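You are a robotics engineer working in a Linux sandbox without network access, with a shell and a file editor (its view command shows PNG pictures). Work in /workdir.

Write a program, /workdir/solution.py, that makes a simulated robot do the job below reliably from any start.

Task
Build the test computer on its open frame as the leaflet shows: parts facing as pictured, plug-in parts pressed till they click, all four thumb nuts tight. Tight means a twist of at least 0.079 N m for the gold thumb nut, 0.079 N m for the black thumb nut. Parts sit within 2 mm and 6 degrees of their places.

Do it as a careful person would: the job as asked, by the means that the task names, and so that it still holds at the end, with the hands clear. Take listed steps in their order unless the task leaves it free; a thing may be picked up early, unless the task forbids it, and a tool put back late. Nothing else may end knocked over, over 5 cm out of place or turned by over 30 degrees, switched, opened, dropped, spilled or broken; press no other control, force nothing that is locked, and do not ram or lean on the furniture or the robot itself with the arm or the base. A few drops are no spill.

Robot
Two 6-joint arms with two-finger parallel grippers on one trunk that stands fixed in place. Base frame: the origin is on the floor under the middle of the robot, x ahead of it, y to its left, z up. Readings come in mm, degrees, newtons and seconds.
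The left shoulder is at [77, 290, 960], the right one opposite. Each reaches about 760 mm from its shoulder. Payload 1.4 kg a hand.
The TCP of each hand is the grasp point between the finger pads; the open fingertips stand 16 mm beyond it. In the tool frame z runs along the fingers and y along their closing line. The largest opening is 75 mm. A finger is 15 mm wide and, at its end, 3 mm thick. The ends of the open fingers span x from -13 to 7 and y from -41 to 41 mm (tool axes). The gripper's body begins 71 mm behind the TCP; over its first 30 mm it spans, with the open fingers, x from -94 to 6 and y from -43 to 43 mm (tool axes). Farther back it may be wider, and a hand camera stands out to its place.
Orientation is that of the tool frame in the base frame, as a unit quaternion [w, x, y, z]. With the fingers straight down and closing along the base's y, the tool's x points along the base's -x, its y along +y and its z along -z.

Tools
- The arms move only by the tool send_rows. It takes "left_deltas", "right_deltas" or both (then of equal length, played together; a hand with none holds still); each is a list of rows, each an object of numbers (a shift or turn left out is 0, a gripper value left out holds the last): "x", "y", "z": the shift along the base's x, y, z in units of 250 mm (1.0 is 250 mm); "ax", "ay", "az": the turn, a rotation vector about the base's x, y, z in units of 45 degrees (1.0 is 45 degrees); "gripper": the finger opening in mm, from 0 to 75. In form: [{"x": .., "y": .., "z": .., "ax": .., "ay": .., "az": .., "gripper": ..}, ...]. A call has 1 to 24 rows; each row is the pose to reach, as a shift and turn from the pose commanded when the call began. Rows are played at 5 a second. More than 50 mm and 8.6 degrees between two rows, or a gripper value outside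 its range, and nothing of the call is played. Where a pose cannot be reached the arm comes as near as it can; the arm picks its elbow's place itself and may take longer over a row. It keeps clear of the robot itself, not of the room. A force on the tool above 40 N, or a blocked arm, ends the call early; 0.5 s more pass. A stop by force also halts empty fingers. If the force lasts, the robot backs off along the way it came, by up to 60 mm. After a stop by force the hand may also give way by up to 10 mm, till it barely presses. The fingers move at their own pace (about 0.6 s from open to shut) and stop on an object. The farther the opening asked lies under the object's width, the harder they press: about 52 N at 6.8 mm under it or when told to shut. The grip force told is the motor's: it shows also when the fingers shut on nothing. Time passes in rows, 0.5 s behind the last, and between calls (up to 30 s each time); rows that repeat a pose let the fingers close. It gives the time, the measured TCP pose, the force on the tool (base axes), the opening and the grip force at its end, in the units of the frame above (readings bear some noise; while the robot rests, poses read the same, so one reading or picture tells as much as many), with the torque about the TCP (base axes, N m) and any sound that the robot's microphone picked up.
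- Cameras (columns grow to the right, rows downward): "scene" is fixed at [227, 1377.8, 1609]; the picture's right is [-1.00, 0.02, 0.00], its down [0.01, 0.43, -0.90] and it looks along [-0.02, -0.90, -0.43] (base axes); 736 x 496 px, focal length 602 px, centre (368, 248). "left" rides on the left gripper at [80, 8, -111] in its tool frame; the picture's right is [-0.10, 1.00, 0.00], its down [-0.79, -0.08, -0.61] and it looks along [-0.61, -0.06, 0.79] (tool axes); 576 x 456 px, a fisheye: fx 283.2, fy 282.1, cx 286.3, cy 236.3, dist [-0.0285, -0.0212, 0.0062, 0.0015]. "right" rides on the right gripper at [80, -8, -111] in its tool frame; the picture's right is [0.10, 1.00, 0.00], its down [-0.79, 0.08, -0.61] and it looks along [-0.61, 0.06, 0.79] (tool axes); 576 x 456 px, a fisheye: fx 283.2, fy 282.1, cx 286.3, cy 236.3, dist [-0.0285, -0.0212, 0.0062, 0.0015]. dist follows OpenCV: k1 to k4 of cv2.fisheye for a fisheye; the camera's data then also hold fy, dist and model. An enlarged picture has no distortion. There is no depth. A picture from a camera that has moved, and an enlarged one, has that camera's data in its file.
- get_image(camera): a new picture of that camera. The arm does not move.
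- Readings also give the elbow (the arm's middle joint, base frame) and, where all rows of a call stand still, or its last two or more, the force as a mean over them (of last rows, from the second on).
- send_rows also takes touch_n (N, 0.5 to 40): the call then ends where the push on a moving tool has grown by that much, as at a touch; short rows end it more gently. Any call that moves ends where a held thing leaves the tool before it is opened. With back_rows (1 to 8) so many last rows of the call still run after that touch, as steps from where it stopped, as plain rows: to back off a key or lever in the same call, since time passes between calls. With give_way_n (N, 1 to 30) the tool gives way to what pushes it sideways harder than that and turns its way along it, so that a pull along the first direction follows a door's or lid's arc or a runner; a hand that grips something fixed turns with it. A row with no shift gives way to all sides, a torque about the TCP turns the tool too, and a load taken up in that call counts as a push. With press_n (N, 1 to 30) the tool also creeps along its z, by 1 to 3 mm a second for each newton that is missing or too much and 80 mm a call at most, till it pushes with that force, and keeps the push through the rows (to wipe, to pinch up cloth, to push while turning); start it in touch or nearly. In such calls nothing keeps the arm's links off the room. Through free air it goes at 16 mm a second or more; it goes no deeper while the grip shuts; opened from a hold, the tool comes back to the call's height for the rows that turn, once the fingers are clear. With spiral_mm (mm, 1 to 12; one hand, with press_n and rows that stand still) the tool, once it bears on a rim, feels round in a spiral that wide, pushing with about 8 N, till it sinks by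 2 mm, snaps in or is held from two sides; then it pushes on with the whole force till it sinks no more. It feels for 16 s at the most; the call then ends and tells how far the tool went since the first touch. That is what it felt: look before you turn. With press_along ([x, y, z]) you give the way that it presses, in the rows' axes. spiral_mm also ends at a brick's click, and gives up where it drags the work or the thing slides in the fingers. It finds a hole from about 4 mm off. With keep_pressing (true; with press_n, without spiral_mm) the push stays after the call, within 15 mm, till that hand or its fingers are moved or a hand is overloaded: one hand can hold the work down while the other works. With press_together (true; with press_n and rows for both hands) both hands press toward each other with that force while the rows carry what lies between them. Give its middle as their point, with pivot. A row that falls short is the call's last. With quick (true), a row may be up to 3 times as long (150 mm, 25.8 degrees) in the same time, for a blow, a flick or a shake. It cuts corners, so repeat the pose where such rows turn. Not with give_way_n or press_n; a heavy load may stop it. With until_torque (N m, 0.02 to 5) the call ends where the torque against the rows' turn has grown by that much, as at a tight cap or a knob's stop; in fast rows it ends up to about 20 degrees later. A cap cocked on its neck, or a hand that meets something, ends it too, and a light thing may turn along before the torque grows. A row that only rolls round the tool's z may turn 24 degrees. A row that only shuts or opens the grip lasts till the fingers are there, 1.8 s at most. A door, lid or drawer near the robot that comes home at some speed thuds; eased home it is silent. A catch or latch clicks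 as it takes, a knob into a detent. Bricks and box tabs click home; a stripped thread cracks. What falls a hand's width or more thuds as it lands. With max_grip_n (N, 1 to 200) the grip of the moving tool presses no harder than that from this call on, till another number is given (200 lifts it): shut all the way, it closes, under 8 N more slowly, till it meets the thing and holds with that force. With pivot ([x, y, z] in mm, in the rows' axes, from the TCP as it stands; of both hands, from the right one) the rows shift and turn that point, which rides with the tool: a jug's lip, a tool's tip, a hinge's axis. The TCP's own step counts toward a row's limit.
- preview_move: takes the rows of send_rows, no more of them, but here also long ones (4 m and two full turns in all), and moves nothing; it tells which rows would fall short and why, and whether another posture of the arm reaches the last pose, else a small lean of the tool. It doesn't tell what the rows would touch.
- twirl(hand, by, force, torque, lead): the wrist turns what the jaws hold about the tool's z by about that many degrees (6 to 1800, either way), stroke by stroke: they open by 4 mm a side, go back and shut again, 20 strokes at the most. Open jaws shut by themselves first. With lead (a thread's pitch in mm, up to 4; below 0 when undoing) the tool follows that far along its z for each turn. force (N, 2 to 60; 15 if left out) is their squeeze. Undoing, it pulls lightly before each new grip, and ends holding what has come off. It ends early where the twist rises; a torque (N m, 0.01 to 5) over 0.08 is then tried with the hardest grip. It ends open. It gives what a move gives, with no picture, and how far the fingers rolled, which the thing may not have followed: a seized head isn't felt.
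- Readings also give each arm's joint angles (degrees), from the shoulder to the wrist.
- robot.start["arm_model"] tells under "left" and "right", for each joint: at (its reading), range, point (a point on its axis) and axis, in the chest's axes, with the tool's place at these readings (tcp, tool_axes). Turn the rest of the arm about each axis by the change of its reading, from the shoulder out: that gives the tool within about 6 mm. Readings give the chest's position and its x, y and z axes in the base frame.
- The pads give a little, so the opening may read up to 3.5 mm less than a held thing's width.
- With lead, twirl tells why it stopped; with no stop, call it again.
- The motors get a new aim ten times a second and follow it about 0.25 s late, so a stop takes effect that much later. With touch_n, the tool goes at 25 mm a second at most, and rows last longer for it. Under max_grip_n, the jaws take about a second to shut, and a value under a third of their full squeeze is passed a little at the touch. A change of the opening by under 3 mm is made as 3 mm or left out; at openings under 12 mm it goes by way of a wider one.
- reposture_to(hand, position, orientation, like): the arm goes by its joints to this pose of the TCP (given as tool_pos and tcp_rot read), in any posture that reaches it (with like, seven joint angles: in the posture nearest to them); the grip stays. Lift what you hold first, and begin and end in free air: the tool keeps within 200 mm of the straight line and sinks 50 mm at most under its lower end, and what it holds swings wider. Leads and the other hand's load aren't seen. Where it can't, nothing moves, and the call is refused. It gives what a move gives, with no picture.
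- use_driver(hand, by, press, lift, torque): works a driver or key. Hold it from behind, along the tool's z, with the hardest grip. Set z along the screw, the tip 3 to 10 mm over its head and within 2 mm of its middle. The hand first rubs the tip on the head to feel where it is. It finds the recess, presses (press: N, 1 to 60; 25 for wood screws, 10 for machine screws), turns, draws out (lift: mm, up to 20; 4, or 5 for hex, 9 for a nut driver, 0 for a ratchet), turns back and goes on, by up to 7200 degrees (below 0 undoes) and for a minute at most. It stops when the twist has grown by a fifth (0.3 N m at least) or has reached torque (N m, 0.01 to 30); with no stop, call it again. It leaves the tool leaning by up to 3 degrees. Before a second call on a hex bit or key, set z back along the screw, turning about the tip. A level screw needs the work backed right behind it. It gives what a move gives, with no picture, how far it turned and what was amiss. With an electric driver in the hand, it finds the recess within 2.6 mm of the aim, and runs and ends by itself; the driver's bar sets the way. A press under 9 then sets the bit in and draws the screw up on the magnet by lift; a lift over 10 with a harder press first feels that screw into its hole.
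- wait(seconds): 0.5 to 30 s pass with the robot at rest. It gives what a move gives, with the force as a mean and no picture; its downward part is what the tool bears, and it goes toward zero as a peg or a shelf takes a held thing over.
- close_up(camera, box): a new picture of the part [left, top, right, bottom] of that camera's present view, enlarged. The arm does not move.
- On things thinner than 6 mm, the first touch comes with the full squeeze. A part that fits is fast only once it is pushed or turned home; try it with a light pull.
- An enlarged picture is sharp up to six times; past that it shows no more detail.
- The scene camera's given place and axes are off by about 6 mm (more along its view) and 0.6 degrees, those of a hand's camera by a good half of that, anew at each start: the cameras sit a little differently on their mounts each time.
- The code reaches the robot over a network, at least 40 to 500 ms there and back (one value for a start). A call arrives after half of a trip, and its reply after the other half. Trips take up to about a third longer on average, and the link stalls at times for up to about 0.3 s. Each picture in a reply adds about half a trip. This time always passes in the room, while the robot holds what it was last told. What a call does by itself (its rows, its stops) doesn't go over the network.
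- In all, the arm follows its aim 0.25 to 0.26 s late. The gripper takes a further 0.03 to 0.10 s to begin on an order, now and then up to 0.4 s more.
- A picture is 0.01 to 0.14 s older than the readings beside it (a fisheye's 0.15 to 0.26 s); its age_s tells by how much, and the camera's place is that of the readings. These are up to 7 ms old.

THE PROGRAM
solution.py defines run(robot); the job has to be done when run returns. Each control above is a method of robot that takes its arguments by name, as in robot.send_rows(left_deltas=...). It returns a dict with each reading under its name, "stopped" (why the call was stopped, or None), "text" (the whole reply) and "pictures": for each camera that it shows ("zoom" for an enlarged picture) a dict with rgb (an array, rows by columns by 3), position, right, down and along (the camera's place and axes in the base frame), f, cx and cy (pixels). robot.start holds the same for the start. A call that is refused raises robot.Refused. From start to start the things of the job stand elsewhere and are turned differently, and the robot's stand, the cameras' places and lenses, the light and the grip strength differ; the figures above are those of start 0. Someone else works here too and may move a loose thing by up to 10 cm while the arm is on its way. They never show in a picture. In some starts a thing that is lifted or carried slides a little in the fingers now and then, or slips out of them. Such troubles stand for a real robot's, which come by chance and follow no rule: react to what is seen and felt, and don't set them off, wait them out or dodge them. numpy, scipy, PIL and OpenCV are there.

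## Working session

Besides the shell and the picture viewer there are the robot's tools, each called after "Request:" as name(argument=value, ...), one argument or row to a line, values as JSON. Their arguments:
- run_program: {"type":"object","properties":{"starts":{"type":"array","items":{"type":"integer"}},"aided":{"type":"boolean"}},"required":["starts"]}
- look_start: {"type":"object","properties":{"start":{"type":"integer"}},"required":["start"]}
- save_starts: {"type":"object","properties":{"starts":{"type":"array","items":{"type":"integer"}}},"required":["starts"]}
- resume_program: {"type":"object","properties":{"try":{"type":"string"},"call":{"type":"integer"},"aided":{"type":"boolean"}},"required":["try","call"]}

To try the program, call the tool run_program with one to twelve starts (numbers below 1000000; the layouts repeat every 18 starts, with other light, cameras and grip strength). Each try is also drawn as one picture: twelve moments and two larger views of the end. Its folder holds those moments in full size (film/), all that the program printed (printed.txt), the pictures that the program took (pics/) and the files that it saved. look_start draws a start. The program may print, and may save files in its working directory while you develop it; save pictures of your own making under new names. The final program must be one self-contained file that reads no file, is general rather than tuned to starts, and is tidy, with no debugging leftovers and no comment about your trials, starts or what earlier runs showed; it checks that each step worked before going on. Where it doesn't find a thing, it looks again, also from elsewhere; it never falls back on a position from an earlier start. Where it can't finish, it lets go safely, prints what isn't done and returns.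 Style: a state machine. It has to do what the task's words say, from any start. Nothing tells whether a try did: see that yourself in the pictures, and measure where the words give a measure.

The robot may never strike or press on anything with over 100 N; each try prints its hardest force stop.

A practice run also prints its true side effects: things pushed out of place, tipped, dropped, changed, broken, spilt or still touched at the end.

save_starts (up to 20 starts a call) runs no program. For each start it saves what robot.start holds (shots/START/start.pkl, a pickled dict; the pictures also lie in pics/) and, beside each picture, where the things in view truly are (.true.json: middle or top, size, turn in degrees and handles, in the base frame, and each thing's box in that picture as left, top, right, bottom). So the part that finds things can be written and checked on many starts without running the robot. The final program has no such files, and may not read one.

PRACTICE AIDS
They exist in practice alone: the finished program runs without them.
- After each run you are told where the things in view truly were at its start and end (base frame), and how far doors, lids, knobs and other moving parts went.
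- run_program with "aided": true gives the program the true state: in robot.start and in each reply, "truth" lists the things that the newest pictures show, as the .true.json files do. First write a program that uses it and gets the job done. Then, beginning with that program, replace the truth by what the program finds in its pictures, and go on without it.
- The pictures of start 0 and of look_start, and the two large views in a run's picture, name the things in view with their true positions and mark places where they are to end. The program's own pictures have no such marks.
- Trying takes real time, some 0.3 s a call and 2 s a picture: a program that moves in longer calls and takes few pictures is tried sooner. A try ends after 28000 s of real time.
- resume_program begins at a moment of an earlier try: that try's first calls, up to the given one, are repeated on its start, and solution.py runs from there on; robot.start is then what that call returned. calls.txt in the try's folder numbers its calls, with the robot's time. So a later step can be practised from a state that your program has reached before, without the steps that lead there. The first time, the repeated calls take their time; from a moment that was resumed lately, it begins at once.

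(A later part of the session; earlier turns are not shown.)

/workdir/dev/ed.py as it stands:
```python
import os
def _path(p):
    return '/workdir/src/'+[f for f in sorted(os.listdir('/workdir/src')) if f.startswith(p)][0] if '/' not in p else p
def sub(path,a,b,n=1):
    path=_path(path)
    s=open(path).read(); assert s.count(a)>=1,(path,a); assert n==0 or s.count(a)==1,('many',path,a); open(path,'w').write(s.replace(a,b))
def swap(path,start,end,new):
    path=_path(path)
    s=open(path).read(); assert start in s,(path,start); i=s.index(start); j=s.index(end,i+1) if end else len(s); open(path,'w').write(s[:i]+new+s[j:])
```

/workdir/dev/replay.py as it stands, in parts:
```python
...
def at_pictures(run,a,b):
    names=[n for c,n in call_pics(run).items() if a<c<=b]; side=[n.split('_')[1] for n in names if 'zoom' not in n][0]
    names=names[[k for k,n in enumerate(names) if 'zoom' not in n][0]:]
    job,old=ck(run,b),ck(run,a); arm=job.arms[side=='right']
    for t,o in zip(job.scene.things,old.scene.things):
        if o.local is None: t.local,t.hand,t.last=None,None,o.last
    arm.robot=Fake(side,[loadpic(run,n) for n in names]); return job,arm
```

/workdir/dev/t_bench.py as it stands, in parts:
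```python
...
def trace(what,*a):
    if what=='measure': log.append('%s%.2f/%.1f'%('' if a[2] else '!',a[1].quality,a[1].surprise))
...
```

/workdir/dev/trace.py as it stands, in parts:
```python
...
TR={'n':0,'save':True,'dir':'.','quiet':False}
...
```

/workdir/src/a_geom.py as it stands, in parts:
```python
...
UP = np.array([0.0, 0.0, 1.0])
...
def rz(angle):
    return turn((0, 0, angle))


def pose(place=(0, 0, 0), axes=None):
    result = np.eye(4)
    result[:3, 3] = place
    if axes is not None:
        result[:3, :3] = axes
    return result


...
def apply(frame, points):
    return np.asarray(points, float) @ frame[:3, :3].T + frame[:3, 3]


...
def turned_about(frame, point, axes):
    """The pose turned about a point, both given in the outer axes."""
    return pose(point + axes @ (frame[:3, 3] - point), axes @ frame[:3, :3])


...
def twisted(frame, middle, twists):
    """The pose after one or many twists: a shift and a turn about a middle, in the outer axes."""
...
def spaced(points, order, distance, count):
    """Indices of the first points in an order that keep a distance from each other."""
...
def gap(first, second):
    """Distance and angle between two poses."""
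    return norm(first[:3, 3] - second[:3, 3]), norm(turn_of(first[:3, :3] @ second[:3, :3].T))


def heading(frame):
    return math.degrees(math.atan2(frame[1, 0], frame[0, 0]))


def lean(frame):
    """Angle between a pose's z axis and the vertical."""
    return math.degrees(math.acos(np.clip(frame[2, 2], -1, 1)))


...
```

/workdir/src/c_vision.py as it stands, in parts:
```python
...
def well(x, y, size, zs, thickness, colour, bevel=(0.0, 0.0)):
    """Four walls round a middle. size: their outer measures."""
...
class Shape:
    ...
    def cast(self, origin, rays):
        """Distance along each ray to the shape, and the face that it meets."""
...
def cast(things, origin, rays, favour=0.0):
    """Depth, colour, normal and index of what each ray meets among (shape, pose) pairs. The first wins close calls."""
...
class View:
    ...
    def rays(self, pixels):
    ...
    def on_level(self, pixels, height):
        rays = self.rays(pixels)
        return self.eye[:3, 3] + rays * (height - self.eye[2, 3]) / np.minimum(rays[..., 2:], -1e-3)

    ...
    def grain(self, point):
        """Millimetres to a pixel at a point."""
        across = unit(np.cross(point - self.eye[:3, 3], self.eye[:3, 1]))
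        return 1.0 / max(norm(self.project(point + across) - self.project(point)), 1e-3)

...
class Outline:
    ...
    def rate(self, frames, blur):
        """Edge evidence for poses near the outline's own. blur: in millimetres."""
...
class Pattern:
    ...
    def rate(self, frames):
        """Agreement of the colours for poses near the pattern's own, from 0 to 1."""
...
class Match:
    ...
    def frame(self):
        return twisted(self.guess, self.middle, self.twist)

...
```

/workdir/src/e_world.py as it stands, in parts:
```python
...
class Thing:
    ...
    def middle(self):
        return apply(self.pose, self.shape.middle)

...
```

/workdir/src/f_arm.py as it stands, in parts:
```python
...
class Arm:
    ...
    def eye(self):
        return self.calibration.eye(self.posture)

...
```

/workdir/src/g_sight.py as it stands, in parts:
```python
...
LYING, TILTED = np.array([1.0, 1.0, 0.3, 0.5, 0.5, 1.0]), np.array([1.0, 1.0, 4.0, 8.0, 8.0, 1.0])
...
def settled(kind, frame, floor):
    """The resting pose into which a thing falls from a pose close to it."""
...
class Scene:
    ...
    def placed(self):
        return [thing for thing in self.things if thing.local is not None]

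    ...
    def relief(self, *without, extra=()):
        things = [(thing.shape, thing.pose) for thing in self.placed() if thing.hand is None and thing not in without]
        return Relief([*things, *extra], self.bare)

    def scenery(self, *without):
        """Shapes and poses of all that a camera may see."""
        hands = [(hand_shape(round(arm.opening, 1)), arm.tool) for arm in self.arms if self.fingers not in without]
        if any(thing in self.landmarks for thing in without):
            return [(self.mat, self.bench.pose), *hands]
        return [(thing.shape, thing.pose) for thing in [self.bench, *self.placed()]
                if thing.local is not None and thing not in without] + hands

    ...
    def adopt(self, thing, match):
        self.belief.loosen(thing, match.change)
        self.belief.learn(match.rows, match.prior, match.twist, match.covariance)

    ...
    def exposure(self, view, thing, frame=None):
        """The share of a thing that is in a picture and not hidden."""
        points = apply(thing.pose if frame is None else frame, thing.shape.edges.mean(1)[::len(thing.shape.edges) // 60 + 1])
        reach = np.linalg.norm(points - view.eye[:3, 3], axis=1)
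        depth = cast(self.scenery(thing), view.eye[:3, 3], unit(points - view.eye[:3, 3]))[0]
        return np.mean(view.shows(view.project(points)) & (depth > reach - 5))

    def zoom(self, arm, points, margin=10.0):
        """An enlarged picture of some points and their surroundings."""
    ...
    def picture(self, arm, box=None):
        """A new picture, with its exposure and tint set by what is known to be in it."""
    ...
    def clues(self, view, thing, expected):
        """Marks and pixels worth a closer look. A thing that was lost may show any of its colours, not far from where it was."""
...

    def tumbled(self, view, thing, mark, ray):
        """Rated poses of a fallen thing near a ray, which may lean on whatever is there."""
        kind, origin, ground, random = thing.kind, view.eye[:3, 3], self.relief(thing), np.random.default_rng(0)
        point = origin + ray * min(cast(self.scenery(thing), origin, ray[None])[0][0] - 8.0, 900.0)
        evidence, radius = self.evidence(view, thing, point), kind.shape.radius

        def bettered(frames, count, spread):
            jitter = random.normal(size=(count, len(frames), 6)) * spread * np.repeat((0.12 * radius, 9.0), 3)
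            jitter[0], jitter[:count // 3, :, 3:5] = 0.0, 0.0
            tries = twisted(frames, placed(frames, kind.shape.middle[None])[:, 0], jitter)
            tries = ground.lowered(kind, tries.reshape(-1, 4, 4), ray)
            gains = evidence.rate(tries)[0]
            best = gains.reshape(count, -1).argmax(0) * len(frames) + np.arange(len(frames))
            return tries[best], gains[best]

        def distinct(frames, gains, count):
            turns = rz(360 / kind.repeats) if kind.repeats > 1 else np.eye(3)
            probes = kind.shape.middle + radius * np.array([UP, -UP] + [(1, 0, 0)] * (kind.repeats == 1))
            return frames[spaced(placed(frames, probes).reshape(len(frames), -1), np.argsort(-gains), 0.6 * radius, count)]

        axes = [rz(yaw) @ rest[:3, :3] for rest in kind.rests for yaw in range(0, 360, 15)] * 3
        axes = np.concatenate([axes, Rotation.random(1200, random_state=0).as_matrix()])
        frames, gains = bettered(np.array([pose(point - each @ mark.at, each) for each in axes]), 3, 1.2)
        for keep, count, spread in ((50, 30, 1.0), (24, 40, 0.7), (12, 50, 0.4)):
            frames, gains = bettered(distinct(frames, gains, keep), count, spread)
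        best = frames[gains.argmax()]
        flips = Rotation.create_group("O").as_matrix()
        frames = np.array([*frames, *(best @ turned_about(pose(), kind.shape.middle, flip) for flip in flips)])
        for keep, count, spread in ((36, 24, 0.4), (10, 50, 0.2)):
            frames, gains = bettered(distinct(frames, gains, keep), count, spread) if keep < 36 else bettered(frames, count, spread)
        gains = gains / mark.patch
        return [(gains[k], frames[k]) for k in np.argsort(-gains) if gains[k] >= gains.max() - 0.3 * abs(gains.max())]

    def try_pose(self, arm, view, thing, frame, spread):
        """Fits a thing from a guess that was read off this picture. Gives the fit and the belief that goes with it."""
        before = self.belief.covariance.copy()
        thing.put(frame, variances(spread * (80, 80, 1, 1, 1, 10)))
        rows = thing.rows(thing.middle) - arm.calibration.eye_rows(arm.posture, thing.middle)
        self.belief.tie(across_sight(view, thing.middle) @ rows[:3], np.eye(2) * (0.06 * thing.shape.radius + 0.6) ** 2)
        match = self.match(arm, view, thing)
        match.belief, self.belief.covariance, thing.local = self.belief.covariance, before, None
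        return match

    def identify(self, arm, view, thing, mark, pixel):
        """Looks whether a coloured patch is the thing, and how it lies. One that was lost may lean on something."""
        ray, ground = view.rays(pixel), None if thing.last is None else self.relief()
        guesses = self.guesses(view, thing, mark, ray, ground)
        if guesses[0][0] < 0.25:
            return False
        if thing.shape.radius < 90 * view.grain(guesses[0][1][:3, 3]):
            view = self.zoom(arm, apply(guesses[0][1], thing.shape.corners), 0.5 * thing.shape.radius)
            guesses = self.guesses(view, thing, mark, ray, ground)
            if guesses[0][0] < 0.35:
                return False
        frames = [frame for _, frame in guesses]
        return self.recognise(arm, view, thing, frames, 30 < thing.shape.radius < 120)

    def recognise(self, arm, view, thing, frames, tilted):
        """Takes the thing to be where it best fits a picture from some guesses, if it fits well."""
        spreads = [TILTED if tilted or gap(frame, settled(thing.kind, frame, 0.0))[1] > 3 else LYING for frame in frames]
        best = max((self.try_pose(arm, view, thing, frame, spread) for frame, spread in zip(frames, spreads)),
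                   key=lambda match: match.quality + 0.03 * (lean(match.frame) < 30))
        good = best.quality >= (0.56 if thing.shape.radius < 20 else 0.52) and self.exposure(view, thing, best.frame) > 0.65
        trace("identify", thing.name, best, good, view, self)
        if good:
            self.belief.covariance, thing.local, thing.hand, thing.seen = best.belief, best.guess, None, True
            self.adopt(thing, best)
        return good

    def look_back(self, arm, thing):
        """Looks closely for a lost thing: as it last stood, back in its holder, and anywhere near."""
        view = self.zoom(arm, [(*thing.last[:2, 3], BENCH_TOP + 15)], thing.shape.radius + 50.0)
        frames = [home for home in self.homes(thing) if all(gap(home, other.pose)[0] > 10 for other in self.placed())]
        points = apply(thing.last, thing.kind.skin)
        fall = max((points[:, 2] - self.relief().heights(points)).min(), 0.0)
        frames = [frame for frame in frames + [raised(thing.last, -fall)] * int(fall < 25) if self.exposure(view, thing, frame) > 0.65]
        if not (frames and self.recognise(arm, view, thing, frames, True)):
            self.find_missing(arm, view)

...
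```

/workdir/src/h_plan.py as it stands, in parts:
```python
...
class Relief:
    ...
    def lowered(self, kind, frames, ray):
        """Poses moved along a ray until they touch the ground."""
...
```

```bash
cd /workdir; cat src/d_parts.py; sed -n 1,130p src/h_plan.py
```

```text
# --------------------------------------------------------------------- kinds

class Pinch:
    """Two opposite faces for the fingers: their middle, the direction across them and their measures."""

    def __init__(self, middle, across, width, length, height, bites=(7.0, 13.0, 22.0), up=UP):
        self.middle, self.across, self.width = np.array(middle, float), np.array(across, float), width
        self.face = np.array([np.cross(up, across), up], float)
        self.size, self.bites = np.array([length, height], float), bites


class Mark:
    """A telling colour of a shape, where it is and about how much of it shows."""

    def __init__(self, shape, colour):
        marked = [solid for solid in shape.solids if np.abs(solid.colour - colour).max() < 25]
        areas = np.array([ConvexHull(solid.corners).area for solid in marked])
        self.colour, self.patch = colour, min(areas.sum() / 4, 1.5 * shape.radius ** 2)
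        self.at = marked[areas.argmax()].corners.mean(0) if areas.max() > 0.4 * areas.sum() else shape.middle


class Kind:
    """A sort of thing: its shape, telling colours, weight in newtons, how often it repeats round z and where to press it."""

    def __init__(self, shape, colours, weight, pinches=(), repeats=1, centre=None, rests=None, crown=(0, 0)):
        self.shape, self.weight, self.pinches, self.repeats = shape, weight, pinches, repeats
        self.marks = [Mark(shape, colour) for colour in np.reshape(colours, (-1, 3)).astype(float)]
        self.centre = shape.middle if centre is None else np.array(centre, float)
        self.rests = rests or self.find_rests()
        above = np.array([(*crown, 150.0)]) + [(x, y, 0) for x in (-3, 0, 3) for y in (-3, 0, 3)]
        self.crown = np.array([*crown, 150 - min(150, *(shape.cast(point, -UP[None])[0][0] for point in above))])

    def skin(self):
        """Points on its outside, for checking that it is carried clear."""
        hull = ConvexHull(self.shape.corners)
        sides = self.shape.corners[np.vstack([hull.simplices[:, :2], hull.simplices[:, 1:], hull.simplices[:, ::2]])]
        points = np.vstack([self.shape.corners[hull.vertices], points_along(sides, 6.0)[0]])
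        return points[spaced(points, range(len(points)), 9.0, 400)]

    def stands(self):
        """The poses in which it may be left. A small thing may also be left leaning, to fall onto its foot."""
        turns = [pose(axes=rz(angle)) for angle in range(0, 360, 360 // min(self.repeats, 4))]
        stands = [rest @ each for rest in self.rests for each in ([pose()] if rest[2, 2] > 0.99 else turns) if rest[2, 2] > -0.9]
        leaning = [pose(axes=turn(21.0 * rz(angle)[:, 0])) for angle in range(0, 360, 90) if self.shape.radius < 20]
        return stands, [raised(frame, -apply(frame, self.shape.corners)[:, 2].min()) for frame in leaning]

    def find_rests(self):
        """The poses in which it lies firmly on a level top, upright ones first."""
        hull = ConvexHull(self.shape.corners)
        rests, seen = [], []
        for plane in sorted(hull.equations, key=lambda plane: plane[2]):
            down = plane[:3]
            key = np.r_[down[2], math.hypot(*down[:2]) * np.exp(1j * self.repeats * math.atan2(down[1], down[0]))]
            if any(np.abs(key - other).max() < 0.1 for other in seen):
                continue
            hinge = np.cross(down, -UP) if abs(down[2]) < 0.9999 else np.array([1.0, 0.0, 0.0])
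            rest = pose(axes=turn(unit(hinge) * math.degrees(math.acos(np.clip(-down[2], -1, 1)))))
            centre, corners = apply(rest, self.centre), apply(rest, self.shape.corners)
            floor = corners[:, 2].min()
            foot = cv2.convexHull(corners[corners[:, 2] < floor + 0.1, :2].astype(np.float32))
            if cv2.pointPolygonTest(foot, tuple(centre[:2]), True) > 0.09 * (centre[2] - floor):
                seen.append(key)
                rests.append(shifted(rest, (-centre[0], -centre[1], -floor)))
        return rests


ALONG_X, ALONG_Y = (1, 0, 0), (0, 1, 0)


def square_pinches(width, zs):
    return [Pinch((0, 0, sum(zs) / 2), across, width, width, zs[1] - zs[0]) for across in (ALONG_X, ALONG_Y)]


def nut_kind(colour):
    pinches = [Pinch((0, 0, 6.8), rz(angle)[:, 0], 13.5, 13.5, 13.5, (7.0, 10.0)) for angle in range(0, 180, 15)]
    return Kind(nut_model(colour), colour, 0.1, pinches, 16)


def catalogue():
    spacers = [Pinch((x, y, PLATE_TOP + 5), rz(angle)[:, 0], 8.5, 9, 10, (7.5,)) for x, y in STUDS for angle in (0, 60, 120)]
    cooler = [Pinch((0, 0, 70.6), ALONG_X, 35.8, 79.8, 70.3), *square_pinches(37, (0, 13)),
              *(Pinch((0, y, 70.6), UP, 70.3, 50, 35.8, (9.0, 13.0), ALONG_X) for y in (-6, 0, 6)),
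              *(Pinch((x, side * 41.8, 39), ALONG_Y, 3, 26, 14, (10.0, 12.0)) for x in (-28, -30, -32) for side in (1, -1))]
    card = [Pinch((-11, 7.5, 41), ALONG_Y, 16.7, 109, 50), Pinch((-11, 8.3, 41.1), UP, 49.8, 50, 15, (11.0,), ALONG_Y),
            Pinch((0, 0, 34), UP, 68, 50, 3.4, (6.2,), ALONG_Y)]
    processor = [*(Pinch((0, 0, 2.3), across, 40, 26, 4.7, (4.0,)) for across in (ALONG_X, ALONG_Y)),
                 Pinch((0, 0, 2.35), UP, 4.7, 37, 37, (11.0,), ALONG_X)]
    contact_frame = [Pinch((0, 0, 3.5), ALONG_X, 54, 50, 7, (6.0, 8.0)),
                     *(Pinch((0, side * 45, 3.5), ALONG_X, 18, 12, 7, (6.0, 8.0)) for side in (1, -1)),
                     *(Pinch((side * 23, 0, 3.5), UP, 7, 50, 8, (9.0,), ALONG_X) for side in (1, -1))]
    return {
        "frame": Kind(frame_model(), (60, 61, 61), 24.0, spacers),
        "mainboard": Kind(board_model(), GREEN, 3.4, [Pinch((-53.5, 0, 3.5), ALONG_X, 27.3, 50, 7, (6.0,))], centre=(15, 0, 5)),
        "gold nut": nut_kind(GOLD),
        "black nut": nut_kind(BLACK),
        "processor": Kind(processor_model(), (SILVER, GREEN, SCARLET), 0.3, processor),
        "contact frame": Kind(contact_frame_model(), RED, 0.3, contact_frame, 2),
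        "heat sink": Kind(heat_sink_model(), (34, 57, 96), 0.1, square_pinches(20, (0, 17.9)), 4, (0, 0, 7)),
        "power module": Kind(power_model(), ((175, 148, 50), GREY), 0.3, [Pinch((-8, 0.2, 24), ALONG_Y, 8.1, 30, 25),
                                                                          Pinch((0, 0, 5.5), ALONG_X, 50, 8, 11, (6.5,))]),
        "memory": Kind(memory_model(), (94, 72, 140), 0.3, [Pinch((0, 0, 20), ALONG_X, 7, 129, 24),
                                                            Pinch((0, 0, 16.4), UP, 32.8, 50, 6.8, (5.8,), ALONG_X)]),
        "cooler": Kind(cooler_model(), (COPPER, BLACK), 2.5, cooler, centre=(-3, 0, 52)),
        "fan": Kind(fan_model(), (46, 48, 48), 0.8, [Pinch((0, 0, 0), ALONG_X, 25, 80, 80)],
                    rests=[pose((0, 0, 40)), *(pose((0, 0, 12.5), ry(angle)) for angle in (90, -90))]),
        "button": Kind(button_model(), BLACK, 0.1, square_pinches(16, (0.8, 17.1)), 4),
        "drive": Kind(drive_model(), (70, 126, 130), 0.6, [Pinch((0, 0, 50), ALONG_Y, 7, 70, 100),
                                                           Pinch((0, 0, 40), ALONG_X, 70, 7, 50, (6.0,))]),
        "card": Kind(card_model(), ((128, 60, 62), BLACK), 1.5, card, crown=(0, 9.5)),
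    }


# ------------------------------------------------------------------ clearance

def sheet(corners, step):
    """Points spread over a quadrilateral."""
    a, b, c, d = np.array(corners, float)
    rows = np.linspace(0, 1, math.ceil(max(norm(d - a), norm(c - b)) / step) + 1)
    ends = [(a + share * (d - a), b + share * (c - b)) for share in rows]
    return np.vstack([np.linspace(first, last, math.ceil(norm(last - first) / step) + 1) for first, last in ends])


def skin(solid, step):
    """Points spread over the sides of a solid."""
    under, over = np.split(solid.corners, 2)
    sides = [(under[k - 1], under[k], over[k], over[k - 1]) for k in range(len(under))]
    points = np.vstack([sheet(side, step) for side in sides + ([under, over] if len(under) == 4 else [])])
    return points[spaced(points, range(len(points)), step / 2, len(points))]


class Glove:
    """Points on a shut hand, with the way each moves as it opens and the extra margin that it needs."""

    def __init__(self):
        groups = []
        for side in (1, -1):
            for k, (first, second) in enumerate(zip(FINGER_LEVELS, FINGER_LEVELS[1:])):
                for face in (2, 3):
                    corners = [(x, side * ring[face], ring[0]) for ring, xs in ((first, (first[1], 6.6)), (second, (6.6, second[1])))
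                               for x in xs]
                    groups.append((sheet(corners, 5.0 + 5 * k), side, k * (face - 2)))
            groups.append((sheet([(x, side * 25, z) for x, z in ((-94, -52), (7, -52), (7, -66), (-94, -66))], 14), side, 2))
        groups += [(skin(solid, 20.0), 0, 3) for solid in hand_body()]
        self.points = np.vstack([points for points, _, _ in groups])
        self.sides = np.concatenate([np.full(len(points), side) for points, side, _ in groups])
        self.extras = np.concatenate([np.full(len(points), extra) for points, _, extra in groups])
        self.few = np.unique(np.r_[ConvexHull(self.points + np.outer(self.sides, (0, 15, 0))).vertices])
        self.basis = np.c_[self.points, np.ones(len(self.points)), self.sides / 2].T.astype(np.float32)

    def at(self, tools, openings, chosen=slice(None)):
        frames = np.concatenate([tools[:, :3], tools[:, :3, 1:2] * openings[:, None, None]], 2, dtype=np.float32)
        basis = self.basis[:, chosen]
        return (frames.reshape(-1, 5) @ basis).reshape(len(tools), 3, basis.shape[1]).swapaxes(1, 2)


GLOVE = Glove()


class Relief:
    """The heights of a scene on a millimetre grid, widened by growing margins."""

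    CORNER, SIZE = np.array([150, -750]), np.array([850, 1500])
    WIDER, HIGHER = (1, 3, 5, 8, 12, 17), np.array([0.6, 1.0, 1.2, 4.0, 8.0, 12.0])
    GAPS = np.array([2.7, 4.7, 6.7])

    def __init__(self, things, base=None):
        self.plain = np.full(self.SIZE, BENCH_TOP - 200, np.float32) if base is None else base.plain.copy()
        for shape, frame in things:
            for solid in shape.solids:
                self.stamp(solid, frame)

    def maps(self):
        maps, heights = [], self.plain
        for step in range(1, self.WIDER[-1] + 1):
            heights = cv2.dilate(heights, cv2.getStructuringElement(cv2.MORPH_RECT if step % 2 else cv2.MORPH_CROSS, (3, 3)))
            if step in self.WIDER:
                maps.append(heights + np.float32(self.HIGHER[len(maps)]))
        return np.stack(maps)

    def stamp(self, solid, frame):
        corners = apply(frame, solid.corners)[:, :2] - self.CORNER
        low, high = (np.clip(limit, 0, self.SIZE).astype(int) for limit in (corners.min(0), corners.max(0) + 2))
        normals = solid.normals @ frame[:3, :3].T
        offsets = solid.offsets + normals @ frame[:3, 3] + 0.5 * np.hypot(normals[:, 0], normals[:, 1])
        x, y = (np.arange(a, b) + corner for a, b, corner in zip(low, high, self.CORNER))
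        rise = np.where(np.abs(normals[:, 2]) < 1e-5, 1e-5, normals[:, 2])
        bounds = (offsets - np.multiply.outer(x, normals[:, 0])[:, None] - np.multiply.outer(y, normals[:, 1])) / rise
        top, bottom = bounds[..., rise > 0].min(-1), bounds[..., rise < 0].max(-1)
        patch = self.plain[low[0]:high[0], low[1]:high[1]]
        np.maximum(patch, np.where(top >= bottom, top, -np.inf), out=patch)

    @classmethod
    def cells(cls, points):
        x, y = (np.clip(points[..., k] + float(0.5 - cls.CORNER[k]), 0, float(cls.SIZE[k] - 1)).astype(np.int32) for k in (0, 1))
        return x * int(cls.SIZE[1]) + y

    def spaces(self, low, high):
        """For each cell, the distance to the nearest one whose height over the bench lies outside a range."""
        inside = (self.plain > BENCH_TOP + low) & (self.plain < BENCH_TOP + high)
        return cv2.distanceTransform(inside.astype(np.uint8), cv2.DIST_L2, 5)

    def heights(self, points):
        return self.plain.take(self.cells(points))

    def lowered(self, kind, frames, ray):
        """Poses moved along a ray until they touch the ground."""
        frames, points = frames.copy(), placed(frames, kind.skin)
        for way in (ray / ray[2], ray / ray[2], UP):
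            shifts = np.outer((self.heights(points) - points[..., 2]).max(1), way)
            frames[:, :3, 3] += shifts
            points += shifts[:, None]
        return frames

    def clear(self, points, margins):
        layers = np.minimum(margins, len(self.WIDER) - 1).astype(np.int32) * self.plain.size
        return (points[..., 2] >= self.maps.take(self.cells(points) + layers)).all(-1)

    def under(self, motors):
        """Whether it stays below the wrist's housings."""
        points = motors[..., None, :] + np.array([(16, 0, -23), (-16, 0, -23), (0, 16, -23), (0, -16, -23)])
        return (points[..., 2] >= self.maps[-1].take(self.cells(points))).all((-1, -2))

    def room(self, tools, widths, grades=3):
        """For each hand pose, the widest of the finger gaps that is clear from above; -1 for none."""
        room, left = np.full(len(tools), -1), np.arange(len(tools))
        for grade, finger_gap in enumerate(self.GAPS[:grades]):
            for chosen in (GLOVE.few, slice(None)):
                fits = [self.clear(GLOVE.at(tools[part], np.minimum(widths[part] + 2 * finger_gap, 75), chosen),
                                   GLOVE.extras[chosen] + grade) for part in np.array_split(left, len(left) // 300 + 1)]
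                left = left[np.concatenate(fits)]
            room[left] = grade
        return room


# --------------------------------------------------------------------- grasps

STAND_OFF = 55.0
SHUT_TIPS = oblong((-5.9, 6.6), (-2.8, 2.8), TIP)
```

```bash
cd /workdir; sed -n 150,172p src/g_sight.py; cat dev/trace.py; cat dev/tools.py | head -80; cat dev/harness.py
```

```text
        half = min(max((high - low).max() / 2 + margin / lens.grain(np.mean(points, axis=0)), least), 200.0)
        middle = np.clip((low + high) / 2, half + 1, lens.size - half - 1)
        return self.picture(arm, [*(middle - half), *(middle + half)])

    def picture(self, arm, box=None):
        """A new picture, with its exposure and tint set by what is known to be in it."""
        view = arm.picture(box)
        if arm.oriented:
            pixels = np.stack(np.meshgrid(*(np.linspace(4, size - 5, 24) for size in view.size)), -1).reshape(-1, 2)
            _, colour, normal, _ = cast(self.scenery(), view.eye[:3, 3], view.rays(pixels))
            expected, seen = shaded(colour, normal), sample(view.blurred(1.5), pixels)
            good = ~np.isnan(expected[:, 0]) & (likeness(seen, expected) > 0.25) & view.shows(pixels)
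            if good.sum() > 40:
                view.rgb, view.blurs = view.rgb * np.float32(np.median((expected[good] + 5) / (seen[good] + 5), axis=0)), {}
        return view

    def look_at(self, arm, thing, change=STILL, upset=None, least=0.0):
        """Measures a thing in an enlarged picture."""
        doubt = self.belief.doubt(thing.rows(thing.middle) - arm.calibration.eye_rows(arm.posture, thing.middle)) + change
        margin = (8.0 if upset is None else 14.0) + min(1.5 * math.sqrt(np.trace(doubt[:3, :3])), 30.0)
        return self.measure(arm, self.zoom(arm, apply(thing.pose, thing.shape.corners), margin), thing, change, upset, least)

    # ---- getting to know the cameras and the bench
import pickle, time, os
np.set_printoptions(linewidth=200,suppress=True,precision=2)
TR={'n':0,'save':True,'dir':'.','quiet':False}
def overlay(view,things,others=(),most=1500):
    im=np.ascontiguousarray(np.clip(view.rgb,0,255).astype(np.uint8))
    for k,(sh,T) in enumerate(things):
        o=Outline(view,sh,T,others,most)
        for p,w in zip(view.project(apply(T,o.points)),o.weight):
            cv2.circle(im,(int(round(p[0]*8)),int(round(p[1]*8))),6,(255,0,255) if w==1 else (255,255,0) if w>.5 else (0,255,255),-1,cv2.LINE_AA,3)
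    return im
def trace(what,*a):
    if what in('measure','identify'):
        name,m,good,view,scene=a; TR['n']+=1
        if not TR['quiet']: print('%03d %s %-13s %s q%.2f s%.2f c%.2f n%d su%.1f tw%s @%s'%(TR['n'],what[:4],name,'ok ' if good else 'BAD',m.quality,m.support,m.colours,m.count,m.surprise,m.twist.round(1),m.frame[:3,3].round(1)))
        if TR['save']:
            im=overlay(view,[(m.shape,m.frame)],m.others)[::-1,::-1].copy()
            cv2.putText(im,'%d %s %.2f'%(TR['n'],name,m.quality),(4,18),0,.6,(0,255,0) if good else (255,0,0),2)
            cv2.imwrite(os.path.join(TR['dir'],'m%03d.jpg'%TR['n']),im[...,::-1],[cv2.IMWRITE_JPEG_QUALITY,88])
    elif not TR['quiet']: print(what,*[np.round(x,2) if isinstance(x,(np.ndarray,float)) else x for x in a])
import pickle,glob,os,sys
from PIL import Image
np.set_printoptions(linewidth=200,suppress=True,precision=2)
def load(n): return pickle.load(open(glob.glob('/workdir/runs/%s*/log.pkl'%n)[0],'rb'))
def draw(view,things,others=(),scale=1,img=None,most=2500):
    im=np.clip(view.rgb,0,255).astype(np.uint8) if img is None else img
    if scale!=1 and img is None: im=cv2.resize(im,None,fx=scale,fy=scale,interpolation=cv2.INTER_CUBIC)
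    im=np.ascontiguousarray(im)
    for k,(sh,T) in enumerate(things):
        o=Outline(view,sh,T,[t for j,t in enumerate(things) if j!=k]+list(others),most)
        if not len(o.points): continue
        for p,w in zip((view.project(apply(T,o.points))+0.5)*scale-0.5,o.weight):
            cv2.circle(im,(int(round(p[0]*8)),int(round(p[1]*8))),6,(255,0,255) if w==1 else (255,255,0) if w>.5 else (0,255,255),-1,cv2.LINE_AA,3)
    return im
def show(ims,cols=3,rot=True,path='/tmp/a.png',w=None):
    if w: ims=[cv2.resize(i,(w,round(i.shape[0]*w/i.shape[1])),interpolation=cv2.INTER_AREA) for i in ims]
    h=max(i.shape[0] for i in ims); w=max(i.shape[1] for i in ims); cols=min(cols,len(ims))
    W=np.zeros((h*((len(ims)+cols-1)//cols),w*cols,3),np.uint8)
    for k,i in enumerate(ims):
        if rot: i=i[::-1,::-1]
        W[k//cols*h:k//cols*h+i.shape[0],k%cols*w:k%cols*w+i.shape[1]]=i
    Image.fromarray(W).save(path)
def ortho(view,T,xs,ys,z,res,grid=10):
    """top view of plane z in frame T: up = +x, left = +y"""
    X,Y=np.meshgrid(np.arange(xs[1],xs[0],-res),np.arange(ys[1],ys[0],-res),indexing='ij')
    px=view.project(apply(T,np.stack([X,Y,np.full_like(X,z)],-1)))
    im=np.ascontiguousarray(np.clip(sample(view.rgb,px)*view.shows(px,0)[...,None],0,255).astype(np.uint8))
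    if grid:
        for x in range(int(np.ceil(xs[0]/grid))*grid,int(xs[1])+1,grid):
            for y in range(int(np.ceil(ys[0]/grid))*grid,int(ys[1])+1,grid):
                cv2.circle(im,(int(round((ys[1]-y)/res)),int(round((xs[1]-x)/res))),1,(255,255,0),-1)
            cv2.putText(im,str(x),(0,int((xs[1]-x)/res)+3),0,.35,(255,255,0))
        for y in range(int(np.ceil(ys[0]/grid))*grid,int(ys[1])+1,grid): cv2.putText(im,str(y),(int((ys[1]-y)/res)-8,10),0,.35,(255,255,0))
    return im
import io, sys, types
class Proxy:
    def __init__(s,robot,n=0): s.t=0; s.text=robot.start.get('text',''); s._r=robot; s.n=n; s.start=robot.start; s.Refused=robot.Refused
    def __getattr__(s,name):
        if name.startswith('_'): raise AttributeError(name)
        f=getattr(s._r,name)
        def g(**k):
            s.n+=1; r=f(**k); s.t=r.get('t',s.t); s.text=r.get('text','')
            h=[l for l in r.get('text','').splitlines() if l.startswith('heard')]
            if h or r.get('stopped') or 'out of reach' in r.get('text',''): print('   #%d %s %s %s'%(s.n,name,h,r.get('stopped')),[l for l in r['text'].splitlines() if 'reach' in l or 'body' in l])
            return r
        return g
G=globals()
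class Pk(pickle.Pickler):
    def persistent_id(s,o):
        if isinstance(o,Proxy): return 'robot'
        if isinstance(o,type) and G.get(o.__name__) is o and o.__module__==G['__name__']: return 'class:'+o.__name__
        if 'Kind' in G and isinstance(o,Kind) and getattr(o,'key',None): return 'kind:'+o.key
        if isinstance(o,np.ndarray) and o.size>200000: return 'none'
        if isinstance(o,Relief): return 'none'
class Up(pickle.Unpickler):
    def persistent_load(s,p):
        if p=='robot': return s.robot
        if p=='none': return None
        if p.startswith('kind:'): return s.kinds[p[5:]]
        return G[p[6:]]
def save(robot,obj,tag=''):
    for n,k in obj.scene.kinds.items(): k.key=n
    with open('ck%04d.pkl'%robot.n,'wb') as f: Pk(f).dump((obj,TR['n']))
    open('ck%04d.txt'%robot.n,'w').write(robot.text)
    print('== checkpoint',robot.n,tag)
def restore(robot,run,call):
    robot=Proxy(robot,call)
    u=Up(open(glob.glob('/workdir/runs/%s*/ck%04d.pkl'%(run,call))[0],'rb')); u.robot=robot; u.kinds=catalogue()
    obj,TR['n']=u.load()
    obj.scene.__dict__.pop('bare',None); obj.scene.bench.shape=joined([(obj.scene.mat,pose()),*trays()])
    for t in obj.scene.things:
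        if getattr(t,'last',None) is not None and t.last.ndim==1: t.last=pose(t.last)
    for o,d in [(obj,dict(failed=None,start_afresh=False,hand=None,lookouts=20,coaxings=0))]+[(t,dict(last=None)) for t in obj.scene.things]+EXTRA(obj):
        for k,v in d.items(): o.__dict__.setdefault(k,v)
    for t in obj.scene.things:
        if t is not obj.scene.computer: t.shape=t.kind.shape
    return robot,obj
import glob
def where(scene):
    for t in scene.things: print('  %-14s'%t.name,None if t.local is None else ((t.middle-scene.bench.pose[:3,3]).round(1).tolist(),round(heading(t.pose)),round(lean(t.pose))),t.seen)
def rel(K,thing,local):
    d=inverse(K.scene.computer.pose@local)@thing.pose; return 'rel %s %s'%(d[:3,3].round(2),turn_of(d).round(1))
def snap(K,A,points,margin=20):
    v=K.scene.zoom(A,points,margin); TR['n']+=1; cv2.imwrite('m%03d.jpg'%TR['n'],np.clip(v.rgb,0,255).astype(np.uint8)[::-1,::-1,::-1]); print('snap',TR['n'])

def drive(robot,job,until=None,stop_on_trouble=True,skip=(),patience=99,cap=4200):
    """runs the state machine with checkpoints"""
    t0=time.time()
    while job.state is not None:
        st=job.state
        if st=='choose' and job.troubles>=patience and job.steps:
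            s=job.steps.pop(0); print('!!!! GIVING UP',s.name); job.troubles,job.searches,job.coaxings,job.shunned,job.start_afresh=0,0,0,[],True
            if s.name=='cooler': job.steps.pop(0)
        while job.state=='choose' and job.steps and job.steps[0].name in skip: job.steps.pop(0)
        if st not in('choose',): save(robot,job,'%s %s t=%.0f real=%.0f'%(st,job.thing and job.thing.name,robot.t,time.time()-t0))
        if until and until(job): return
        if time.time()-t0>cap: print('!!!! TIME CAP'); return
        if st=='recover' and stop_on_trouble: return
        job.advance()
    print('END calls',robot.n,'t',robot.t,'real %.0f'%(time.time()-t0))
def fresh(job,keep=False):
    """new step definitions for a restored job"""
    new=seats(job.scene.computer); n=len(job.steps); 
    new=new[len(new)-n:]
    if n and job.goal is job.steps[0]:
        new[0].local=job.goal.local; new[0].__dict__.update({k:v for k,v in job.goal.__dict__.items() if k in('fast','snug')}); job.goal=new[0]
    job.steps=new

def EXTRA(job): return [(a,dict(watching=False)) for a in job.arms]
def which(robot,options):
    """the (run, call) among some that this resumed start is"""
    best=None
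    for run,call in options:
        lines=open(glob.glob('/workdir/runs/%s*/calls.txt'%run)[0]).read().splitlines()
        t=[float(l.split()[1]) for l in lines if l.split()[0]==str(call)]
        f=glob.glob('/workdir/runs/%s*/ck%04d.txt'%(run,call))
        if 't' in robot.start and t: d=abs(robot.start['t']-t[0])
        elif f:
            import difflib; d=1-difflib.SequenceMatcher(None,open(f[0]).read(),robot.start.get('text','')).ratio()
        else: d=50
        if best is None or d<best[0]: best=d,run,call
    print('resuming',best); return best[1:]
```

```bash
cd /workdir; cat src/j_job.py
```

```text
# ------------------------------------------------------------------- the job

class Job:
    """The build as a state machine. Each state is a method that gives the name of the next one."""

    PATIENCE = 12

    def __init__(self, robot):
        self.robot, self.scene = robot, Scene(robot)
        self.skills = Skills(self.scene)
        self.planner, self.arms = self.skills.planner, self.scene.arms
        self.steps = seats(self.scene.computer)
        self.goal = self.thing = self.move = self.hand = self.berth = self.failed = None
        self.pulls, self.lookouts, self.coaxings, self.start_afresh = 8, -1, 0, False
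        self.state, self.troubles, self.searches, self.shunned = "survey", 0, 0, []

    def advance(self):
        try:
            self.state = getattr(self, self.state)()
        except (Trouble, self.robot.Refused) as trouble:
            print(f"Trouble in '{self.state}': {trouble}")
            self.troubles, self.failed = self.troubles + 1, self.state
            self.state = "recover" if self.troubles < self.PATIENCE else "finish"

    def survey(self):
        for arm in self.arms:
            self.skills.park(arm)
        for arm, outlook in itertools.product(self.arms, OUTLOOKS):
            self.skills.look_from(arm, outlook, first=True)
        return "choose"

    def choose(self):
        """Takes up the next step of the leaflet, once the frame stands within easy reach."""
        if not self.steps:
            return "finish"
        self.goal = self.steps[0]
        if self.scene.computer.local is None or (self.searches < 3 and self.strays()):
            return "search"
        if self.lookouts < 2 * len(NOOKS) - 1 and len(self.scene.placed()) < len(self.scene.things):
            return "search"
        if self.start_afresh and any(arm.load for arm in self.arms):
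            self.goal = Aside(None)
            return self.decide([])
        self.start_afresh = False
        if self.pulls:
            return "arrange"
        things = [thing for thing in self.scene.named(self.goal.name) if thing.local is not None]
        for thing in things:
            if self.goal.screwed and thing.hand is None and gap(thing.pose, self.skills.place(self.goal))[0] < 9:
                self.thing = thing
                return "tighten"
        return self.decide(things) if things else "search"

    def strays(self):
        """The things that have gone missing since they were seen."""
        return [thing for thing in self.scene.things if thing.local is None and thing.last is not None]

    def decide(self, things):
        """Plans for the one of some things that is easiest to bring to the goal."""
        held = [arm.load for arm in self.arms if arm.load is not None]
        moves = [(self.planner.plan(thing, self.goal, self.shunned), thing) for thing in held or things]
        self.move, self.thing = min(moves, key=lambda entry: entry[0].cost if entry[0] else np.inf)
        trace("choose", self.thing.name, *((self.move.action, self.move.arm.side, self.move.cost, self.move.opening, (self.move.place @ self.move.grasp)[:3, 2], self.move.place[:3, 3]) if self.move else ()))
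        return self.move.action if self.move else "coax"

    def arrange(self):
        """Clears the way for the frame and plans the next pull at it."""
        computer = self.scene.computer
        self.berth = self.planner.berth() if self.berth is None else self.berth
        lane = self.planner.lane(self.berth, 22.0)
        things = [thing for thing in self.scene.placed() if thing is not computer and self.scene.is_loose(thing)
                  and lane.distance(apply(thing.pose, thing.shape.corners)).min() <= (-22.0 if thing.shape.radius > 40 else 0.0)]
        if self.planner.remoteness(computer.pose, self.berth) > (25.0 if self.berth[0, 3] < 460 else 12.0) or any(arm.load for arm in self.arms):
            if things and self.troubles < 3 or any(arm.load for arm in self.arms):
                self.goal = Aside(Relief([(lane, pose()), *self.planner.reserved()]))
                return self.decide(things)
            self.move = self.planner.pull(self.berth)
            trace("pull", gap(computer.pose, self.berth), *((self.move.arm.side, self.move.shift, self.move.grasp[:3, 3]) if self.move else ()))
            if self.move is not None:
                self.pulls -= 1
                return "draw"
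        self.pulls = 0
        return "choose"

    def draw(self):
        self.skills.draw(self.move)
        return "choose"

    def search(self):
        """Looks round for what is missing: first where a thing was last, then from another place each time."""
        self.searches += 1
        if self.searches > 44:
            raise Trouble(f"no {self.goal.name} is to be seen")
        if self.strays() and self.searches % 12 in (1, 2):
            self.skills.look_over(self.strays()[0], (0, 50, -50)[self.searches % 3])
        else:
            self.lookouts += 1
            rounds, k = divmod(self.lookouts // 2, len(NOOKS + OUTLOOKS))
            (x, y, z), yaw, pitch = (NOOKS + OUTLOOKS)[k]
            self.skills.look_from(self.arms[self.lookouts % 2], ((x, y - 25 * (rounds % 3), z), yaw + 15 * (rounds % 3), pitch))
        return "choose"

    def coax(self):
        """Plans for a thing that no grasp fits."""
        self.coaxings += 1
        self.move = Coaxer(self.planner).plan(self.thing) if self.thing.hand is None and self.coaxings < 25 else None
        if self.move is None:
            raise Trouble(f"the {self.thing.name} cannot be got hold of")
        trace("coax", self.thing.name, self.move.action, self.move.arm.side, self.move.cost, self.move.opening, self.move.shift, self.move.place[:3, 3])
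        return self.move.action

    def drag(self):
        self.skills.drag(self.move, self.thing)
        return "choose"

    def shove(self):
        self.skills.shove(self.move, self.thing)
        return "choose"

    def tip_up(self):
        self.skills.tip_up(self.move, self.thing)
        return "choose"

    def pick(self):
        self.skills.pick(self.move, self.thing)
        return "choose"

    def put_down(self):
        self.skills.put_down(self.move)
        return "choose"

    def hand_over(self):
        self.skills.hand_over(self.move, self.thing)
        return "choose"

    def deliver(self):
        if isinstance(self.goal, Aside):
            return "put_down"
        self.goal.local, self.hand = inverse(self.scene.computer.pose) @ self.move.place, self.move.arm
        if self.goal.screwed:
            self.skills.fasten(self.move, self.goal)
            return "tighten"
        self.goal.presses = 0
        self.skills.fit(self.move, self.goal)
        return "check"

    def tighten(self):
        self.hand = self.skills.tighten(self.thing, self.goal)
        return "check"

    def check(self):
        """A part is done when it is seen in its place and, if it is to, has clicked or got tight."""
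        seat = self.goal
        across, height = self.skills.inspect(self.hand, self.thing, seat)
        in_socket = across < 3.0 and height < seat.rim + 1.0
        if seat.plugged and in_socket and (not seat.fast and seat.presses < 3 or height > 2.2 and seat.presses < 1):
            return "press"
        if not seat.fast and (across > 2.0 or height > 2.0):
            if across == np.inf:
                self.thing.forget()
            raise Trouble(f"the {self.thing.name} does not sit right")
        if seat.plugged and not seat.fast:
            print(f"Not sure: the {seat.name} is down in its socket, but no click was heard")
        self.skills.join(self.thing, seat)
        self.steps.pop(0)
        self.troubles, self.searches, self.coaxings, self.shunned = 0, 0, 0, []
        return "choose"

    def press(self):
        self.hand = self.skills.press(self.thing, self.goal)
        self.goal.presses += 1
        return "check"

    def recover(self):
        """Gets the hands clear and has the next try go another way."""
        if self.move is not None and self.failed in ("pick", "hand_over", "draw"):
            self.shunned.append((self.move.arm, self.move.grasp))
        for arm in self.arms:
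            self.skills.get_clear(arm)
        self.start_afresh = self.troubles % 2 == 0
        return "choose"

    def finish(self):
        """Leaves the hands empty and clear of everything."""
        for arm in sorted(self.arms, key=lambda arm: arm.load is None):
            with contextlib.suppress(Trouble, self.robot.Refused):
                if self.steps:
                    self.skills.get_clear(arm)
                if arm.load is not None:
                    self.skills.lay_down(arm)
                self.skills.park(arm)
        for step in self.steps:
            print(f"Not done: the {step.name}")


def run(robot):
    job = Job(robot)
    while job.state is not None:
        job.advance()
```

```bash
cd /workdir; cat > /tmp/e2.py <<'EOF'
exec(open('/workdir/dev/ed.py').read())
G='/workdir/src/g_sight.py'
swap(G,"    def tumbled(self","    def try_pose(self",'''    def tumbled(self, view, thing, mark, ray):
        """Rated poses of a fallen thing near a ray, which may lean on whatever is there."""
        kind, origin, ground, random = thing.kind, view.eye[:3, 3], self.relief(thing), np.random.default_rng(0)
        point = origin + ray * min(cast(self.scenery(thing), origin, ray[None])[0][0] - 8.0, 900.0)
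        evidence, radius = self.evidence(view, thing, point), kind.shape.radius
        probes = kind.shape.middle + radius * np.array([UP, -UP] + [(1, 0, 0)] * (kind.repeats == 1))

        def bettered(frames, count, spread, keep):
            jitter = random.normal(size=(count, len(frames), 6)) * spread * np.repeat((0.12 * radius, 9.0), 3)
            jitter[0], jitter[:count // 3, :, 3:5] = 0.0, 0.0
            tries = twisted(frames, placed(frames, kind.shape.middle[None])[:, 0], jitter)
            tries = ground.lowered(kind, tries.reshape(-1, 4, 4), ray)
            gains = evidence.rate(tries)[0]
            best = gains.reshape(count, -1).argmax(0) * len(frames) + np.arange(len(frames))
            best = best[spaced(placed(tries[best], probes).reshape(len(best), -1), np.argsort(-gains[best]), 0.6 * radius, keep)]
            return tries[best], gains[best] / mark.patch

        axes = [rz(yaw) @ rest[:3, :3] for rest in kind.rests for yaw in range(0, 360, 15)] * 3
        axes = np.concatenate([axes, Rotation.random(1200, random_state=0).as_matrix()])
        frames = np.array([pose(point - each @ mark.at, each) for each in axes])
        for stage in ((3, 1.2, 50), (30, 1.0, 24), (40, 0.7, 12), (50, 0.4, 12)):
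            frames, gains = bettered(frames, *stage)
        flips = [turned_about(pose(), kind.shape.middle, flip) for flip in Rotation.create_group("O").as_matrix()]
        frames = np.concatenate([frames, frames[0] @ np.array(flips)])
        for stage in ((24, 0.4, 10), (50, 0.2, 4)):
            frames, gains = bettered(frames, *stage)
        return [(gain, frame) for gain, frame in zip(gains, frames) if gain >= gains[0] - 0.3 * abs(gains[0])]

''')
swap(G,"    def identify(self","    def look_back(self",'''    def identify(self, arm, view, thing, mark, pixel):
        """Looks whether a coloured patch is the thing, and how it lies. One that was lost may lean on something."""
        ray, fallen = view.rays(pixel), thing.last is not None and thing is not self.computer
        guess, least = (self.tumbled, (0.1, 0.2)) if fallen else (self.guesses, (0.25, 0.35))
        guesses = guess(view, thing, mark, ray)
        trace("guess", thing.name, guesses[0][0], apply(guesses[0][1], thing.shape.middle))
        if guesses[0][0] < least[0]:
            return False
        if thing.shape.radius < 90 * view.grain(guesses[0][1][:3, 3]):
            view = self.zoom(arm, apply(guesses[0][1], thing.shape.corners), 0.5 * thing.shape.radius)
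            guesses = guess(view, thing, mark, ray)
            trace("guess", thing.name, guesses[0][0], apply(guesses[0][1], thing.shape.middle))
            if guesses[0][0] < least[1]:
                return False
        frames = [frame for _, frame in guesses]
        return self.recognise(arm, view, thing, frames, 30 < thing.shape.radius < 120)

    def recognise(self, arm, view, thing, frames, tilted):
        """Takes the thing to be where it best fits a picture from some guesses, if it fits well."""
        spreads = [TILTED if tilted or gap(frame, settled(thing.kind, frame, 0.0))[1] > 3 else LYING for frame in frames]
        matches = [self.try_pose(arm, view, thing, frame, spread) for frame, spread in zip(frames, spreads)]
        for match in matches:
            gain, area = self.evidence(view, thing, apply(match.frame, thing.shape.middle)).rate(match.frame[None])
            trace("   cand", match.quality, gain[0] / (area[0] + 1), gain[0] / thing.kind.marks[0].patch, self.exposure(view, thing, match.frame), apply(match.frame, thing.shape.middle), round(lean(match.frame)), round(heading(match.frame)))
        best = max(matches, key=lambda match: match.quality + 0.03 * (lean(match.frame) < 30))
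        good = best.quality >= (0.56 if thing.shape.radius < 20 else 0.52) and self.exposure(view, thing, best.frame) > 0.65
        trace("identify", thing.name, best, good, view, self)
        if good:
            self.belief.covariance, thing.local, thing.hand, thing.seen = best.belief, best.guess, None, True
            self.adopt(thing, best)
        return good

''')
EOF
python3 /tmp/e2.py; cat > dev/t_find.py <<'EOF'
exec(open('/workdir/dev/replay.py').read())
import time
CASES=[('050_start25',587,596,'power module'),('050_start28',234,237,'mainboard'),('050_start28',273,277,'gold nut'),('050_start28',409,417,'processor'),('050_start28',478,484,'processor'),
('050_start28',553,558,'contact frame'),('050_start28',575,579,'contact frame'),('050_start28',639,642,'heat sink'),('050_start28',692,700,'heat sink'),('050_start28',856,861,'black nut'),
('050_start28',889,893,'power module'),('050_start28',979,982,'memory'),('050_start28',1077,1083,'cooler'),('050_start28',1164,1168,'fan'),('050_start28',1246,1253,'button'),('050_start28',1306,1309,'drive'),
('050_start28',1493,1504,'card'),('049_start23',328,334,'processor'),('049_start23',816,824,'power module'),('045_start22',579,583,'fan')]
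def case(run,a,b,name,base):
    job,arm=at_pictures(run,a,b); S=job.scene; TR['n']=base
    print('=====',run,a,b,name,[t.name for t in S.things if t.local is None],len(arm.robot.P),'pics')
    for t in S.things:
        if t.local is None and t.name==name:
            view=S.picture(arm); t0=time.time(); ex=S.ground(view)
            for mark,px in S.clues(view,t,ex):
                print(' clue',mark.colour,px.round(),view.on_level(px,750).round())
                if S.identify(arm,view,t,mark,px): break
            print(' ->',None if t.local is None else (t.middle.round(),round(lean(t.pose))),'%.1fs'%(time.time()-t0))
if __name__=='__main__':
    for k in map(int,sys.argv[1:]):
        try: case(*CASES[k],k*10)
        except Exception as e:
            import traceback; traceback.print_exc(limit=-2)
EOF
export OMP_NUM_THREADS=1; (python3 dev/t_find.py 0 1 2 3 4 > /tmp/f0.txt 2>&1 &  python3 dev/t_find.py 5 6 7 8 9 > /tmp/f1.txt 2>&1; wait); cat /tmp/f0.txt /tmp/f1.txt
```

```text
Traceback (most recent call last):
  File "<string>", line 79, in twisted
  File "scipy/spatial/transform/_rotation.pyx", line 1280, in scipy.spatial.transform._rotation.Rotation.from_rotvec
ValueError: Expected `rot_vec` to have shape (3,) or (N, 3), got (3, 1416, 3)
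Traceback (most recent call last):
  File "<string>", line 79, in twisted
  File "scipy/spatial/transform/_rotation.pyx", line 1280, in scipy.spatial.transform._rotation.Rotation.from_rotvec
ValueError: Expected `rot_vec` to have shape (3,) or (N, 3), got (3, 1344, 3)
Traceback (most recent call last):
  File "<string>", line 79, in twisted
  File "scipy/spatial/transform/_rotation.pyx", line 1280, in scipy.spatial.transform._rotation.Rotation.from_rotvec
ValueError: Expected `rot_vec` to have shape (3,) or (N, 3), got (3, 1416, 3)
Traceback (most recent call last):
  File "<string>", line 79, in twisted
  File "scipy/spatial/transform/_rotation.pyx", line 1280, in scipy.spatial.transform._rotation.Rotation.from_rotvec
ValueError: Expected `rot_vec` to have shape (3,) or (N, 3), got (3, 1344, 3)
Traceback (most recent call last):
  File "<string>", line 79, in twisted
  File "scipy/spatial/transform/_rotation.pyx", line 1280, in scipy.spatial.transform._rotation.Rotation.from_rotvec
ValueError: Expected `rot_vec` to have shape (3,) or (N, 3), got (3, 1344, 3)
===== 050_start25 587 596 power module ['power module'] 8 pics
 clue [175. 148.  50.] [250. 110.] [484. 130. 750.]
===== 050_start28 234 237 mainboard ['mainboard'] 1 pics
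 clue [50. 88. 62.] [276.  97.] [462. 268. 750.]
===== 050_start28 273 277 gold nut ['gold nut'] 2 pics
 clue [150. 125.  55.] [328. 123.] [353. 419. 750.]
===== 050_start28 409 417 processor ['processor', 'gold nut'] 5 pics
 clue [166. 170. 168.] [528. 180.] [527.   5. 750.]
===== 050_start28 478 484 processor ['processor', 'gold nut'] 4 pics
 clue [165.  60.  54.] [271.  59.] [374. 321. 750.]
Traceback (most recent call last):
  File "<string>", line 79, in twisted
  File "scipy/spatial/transform/_rotation.pyx", line 1280, in scipy.spatial.transform._rotation.Rotation.from_rotvec
ValueError: Expected `rot_vec` to have shape (3,) or (N, 3), got (3, 1416, 3)
Traceback (most recent call last):
  File "<string>", line 79, in twisted
  File "scipy/spatial/transform/_rotation.pyx", line 1280, in scipy.spatial.transform._rotation.Rotation.from_rotvec
ValueError: Expected `rot_vec` to have shape (3,) or (N, 3), got (3, 1416, 3)
===== 050_start28 553 558 contact frame ['contact frame', 'gold nut'] 2 pics
 -> None 0.1s
===== 050_start28 575 579 contact frame ['contact frame', 'gold nut'] 2 pics
 -> None 0.1s
===== 050_start28 639 642 heat sink ['heat sink', 'gold nut'] 1 pics
 -> None 0.1s
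===== 050_start28 692 700 heat sink ['heat sink', 'gold nut'] 6 pics
 clue [34. 57. 96.] [261. 122.] [422. 318. 750.]
===== 050_start28 856 861 black nut ['gold nut', 'black nut'] 3 pics
 clue [34. 35. 35.] [240. 177.] [480. 416. 750.]
```

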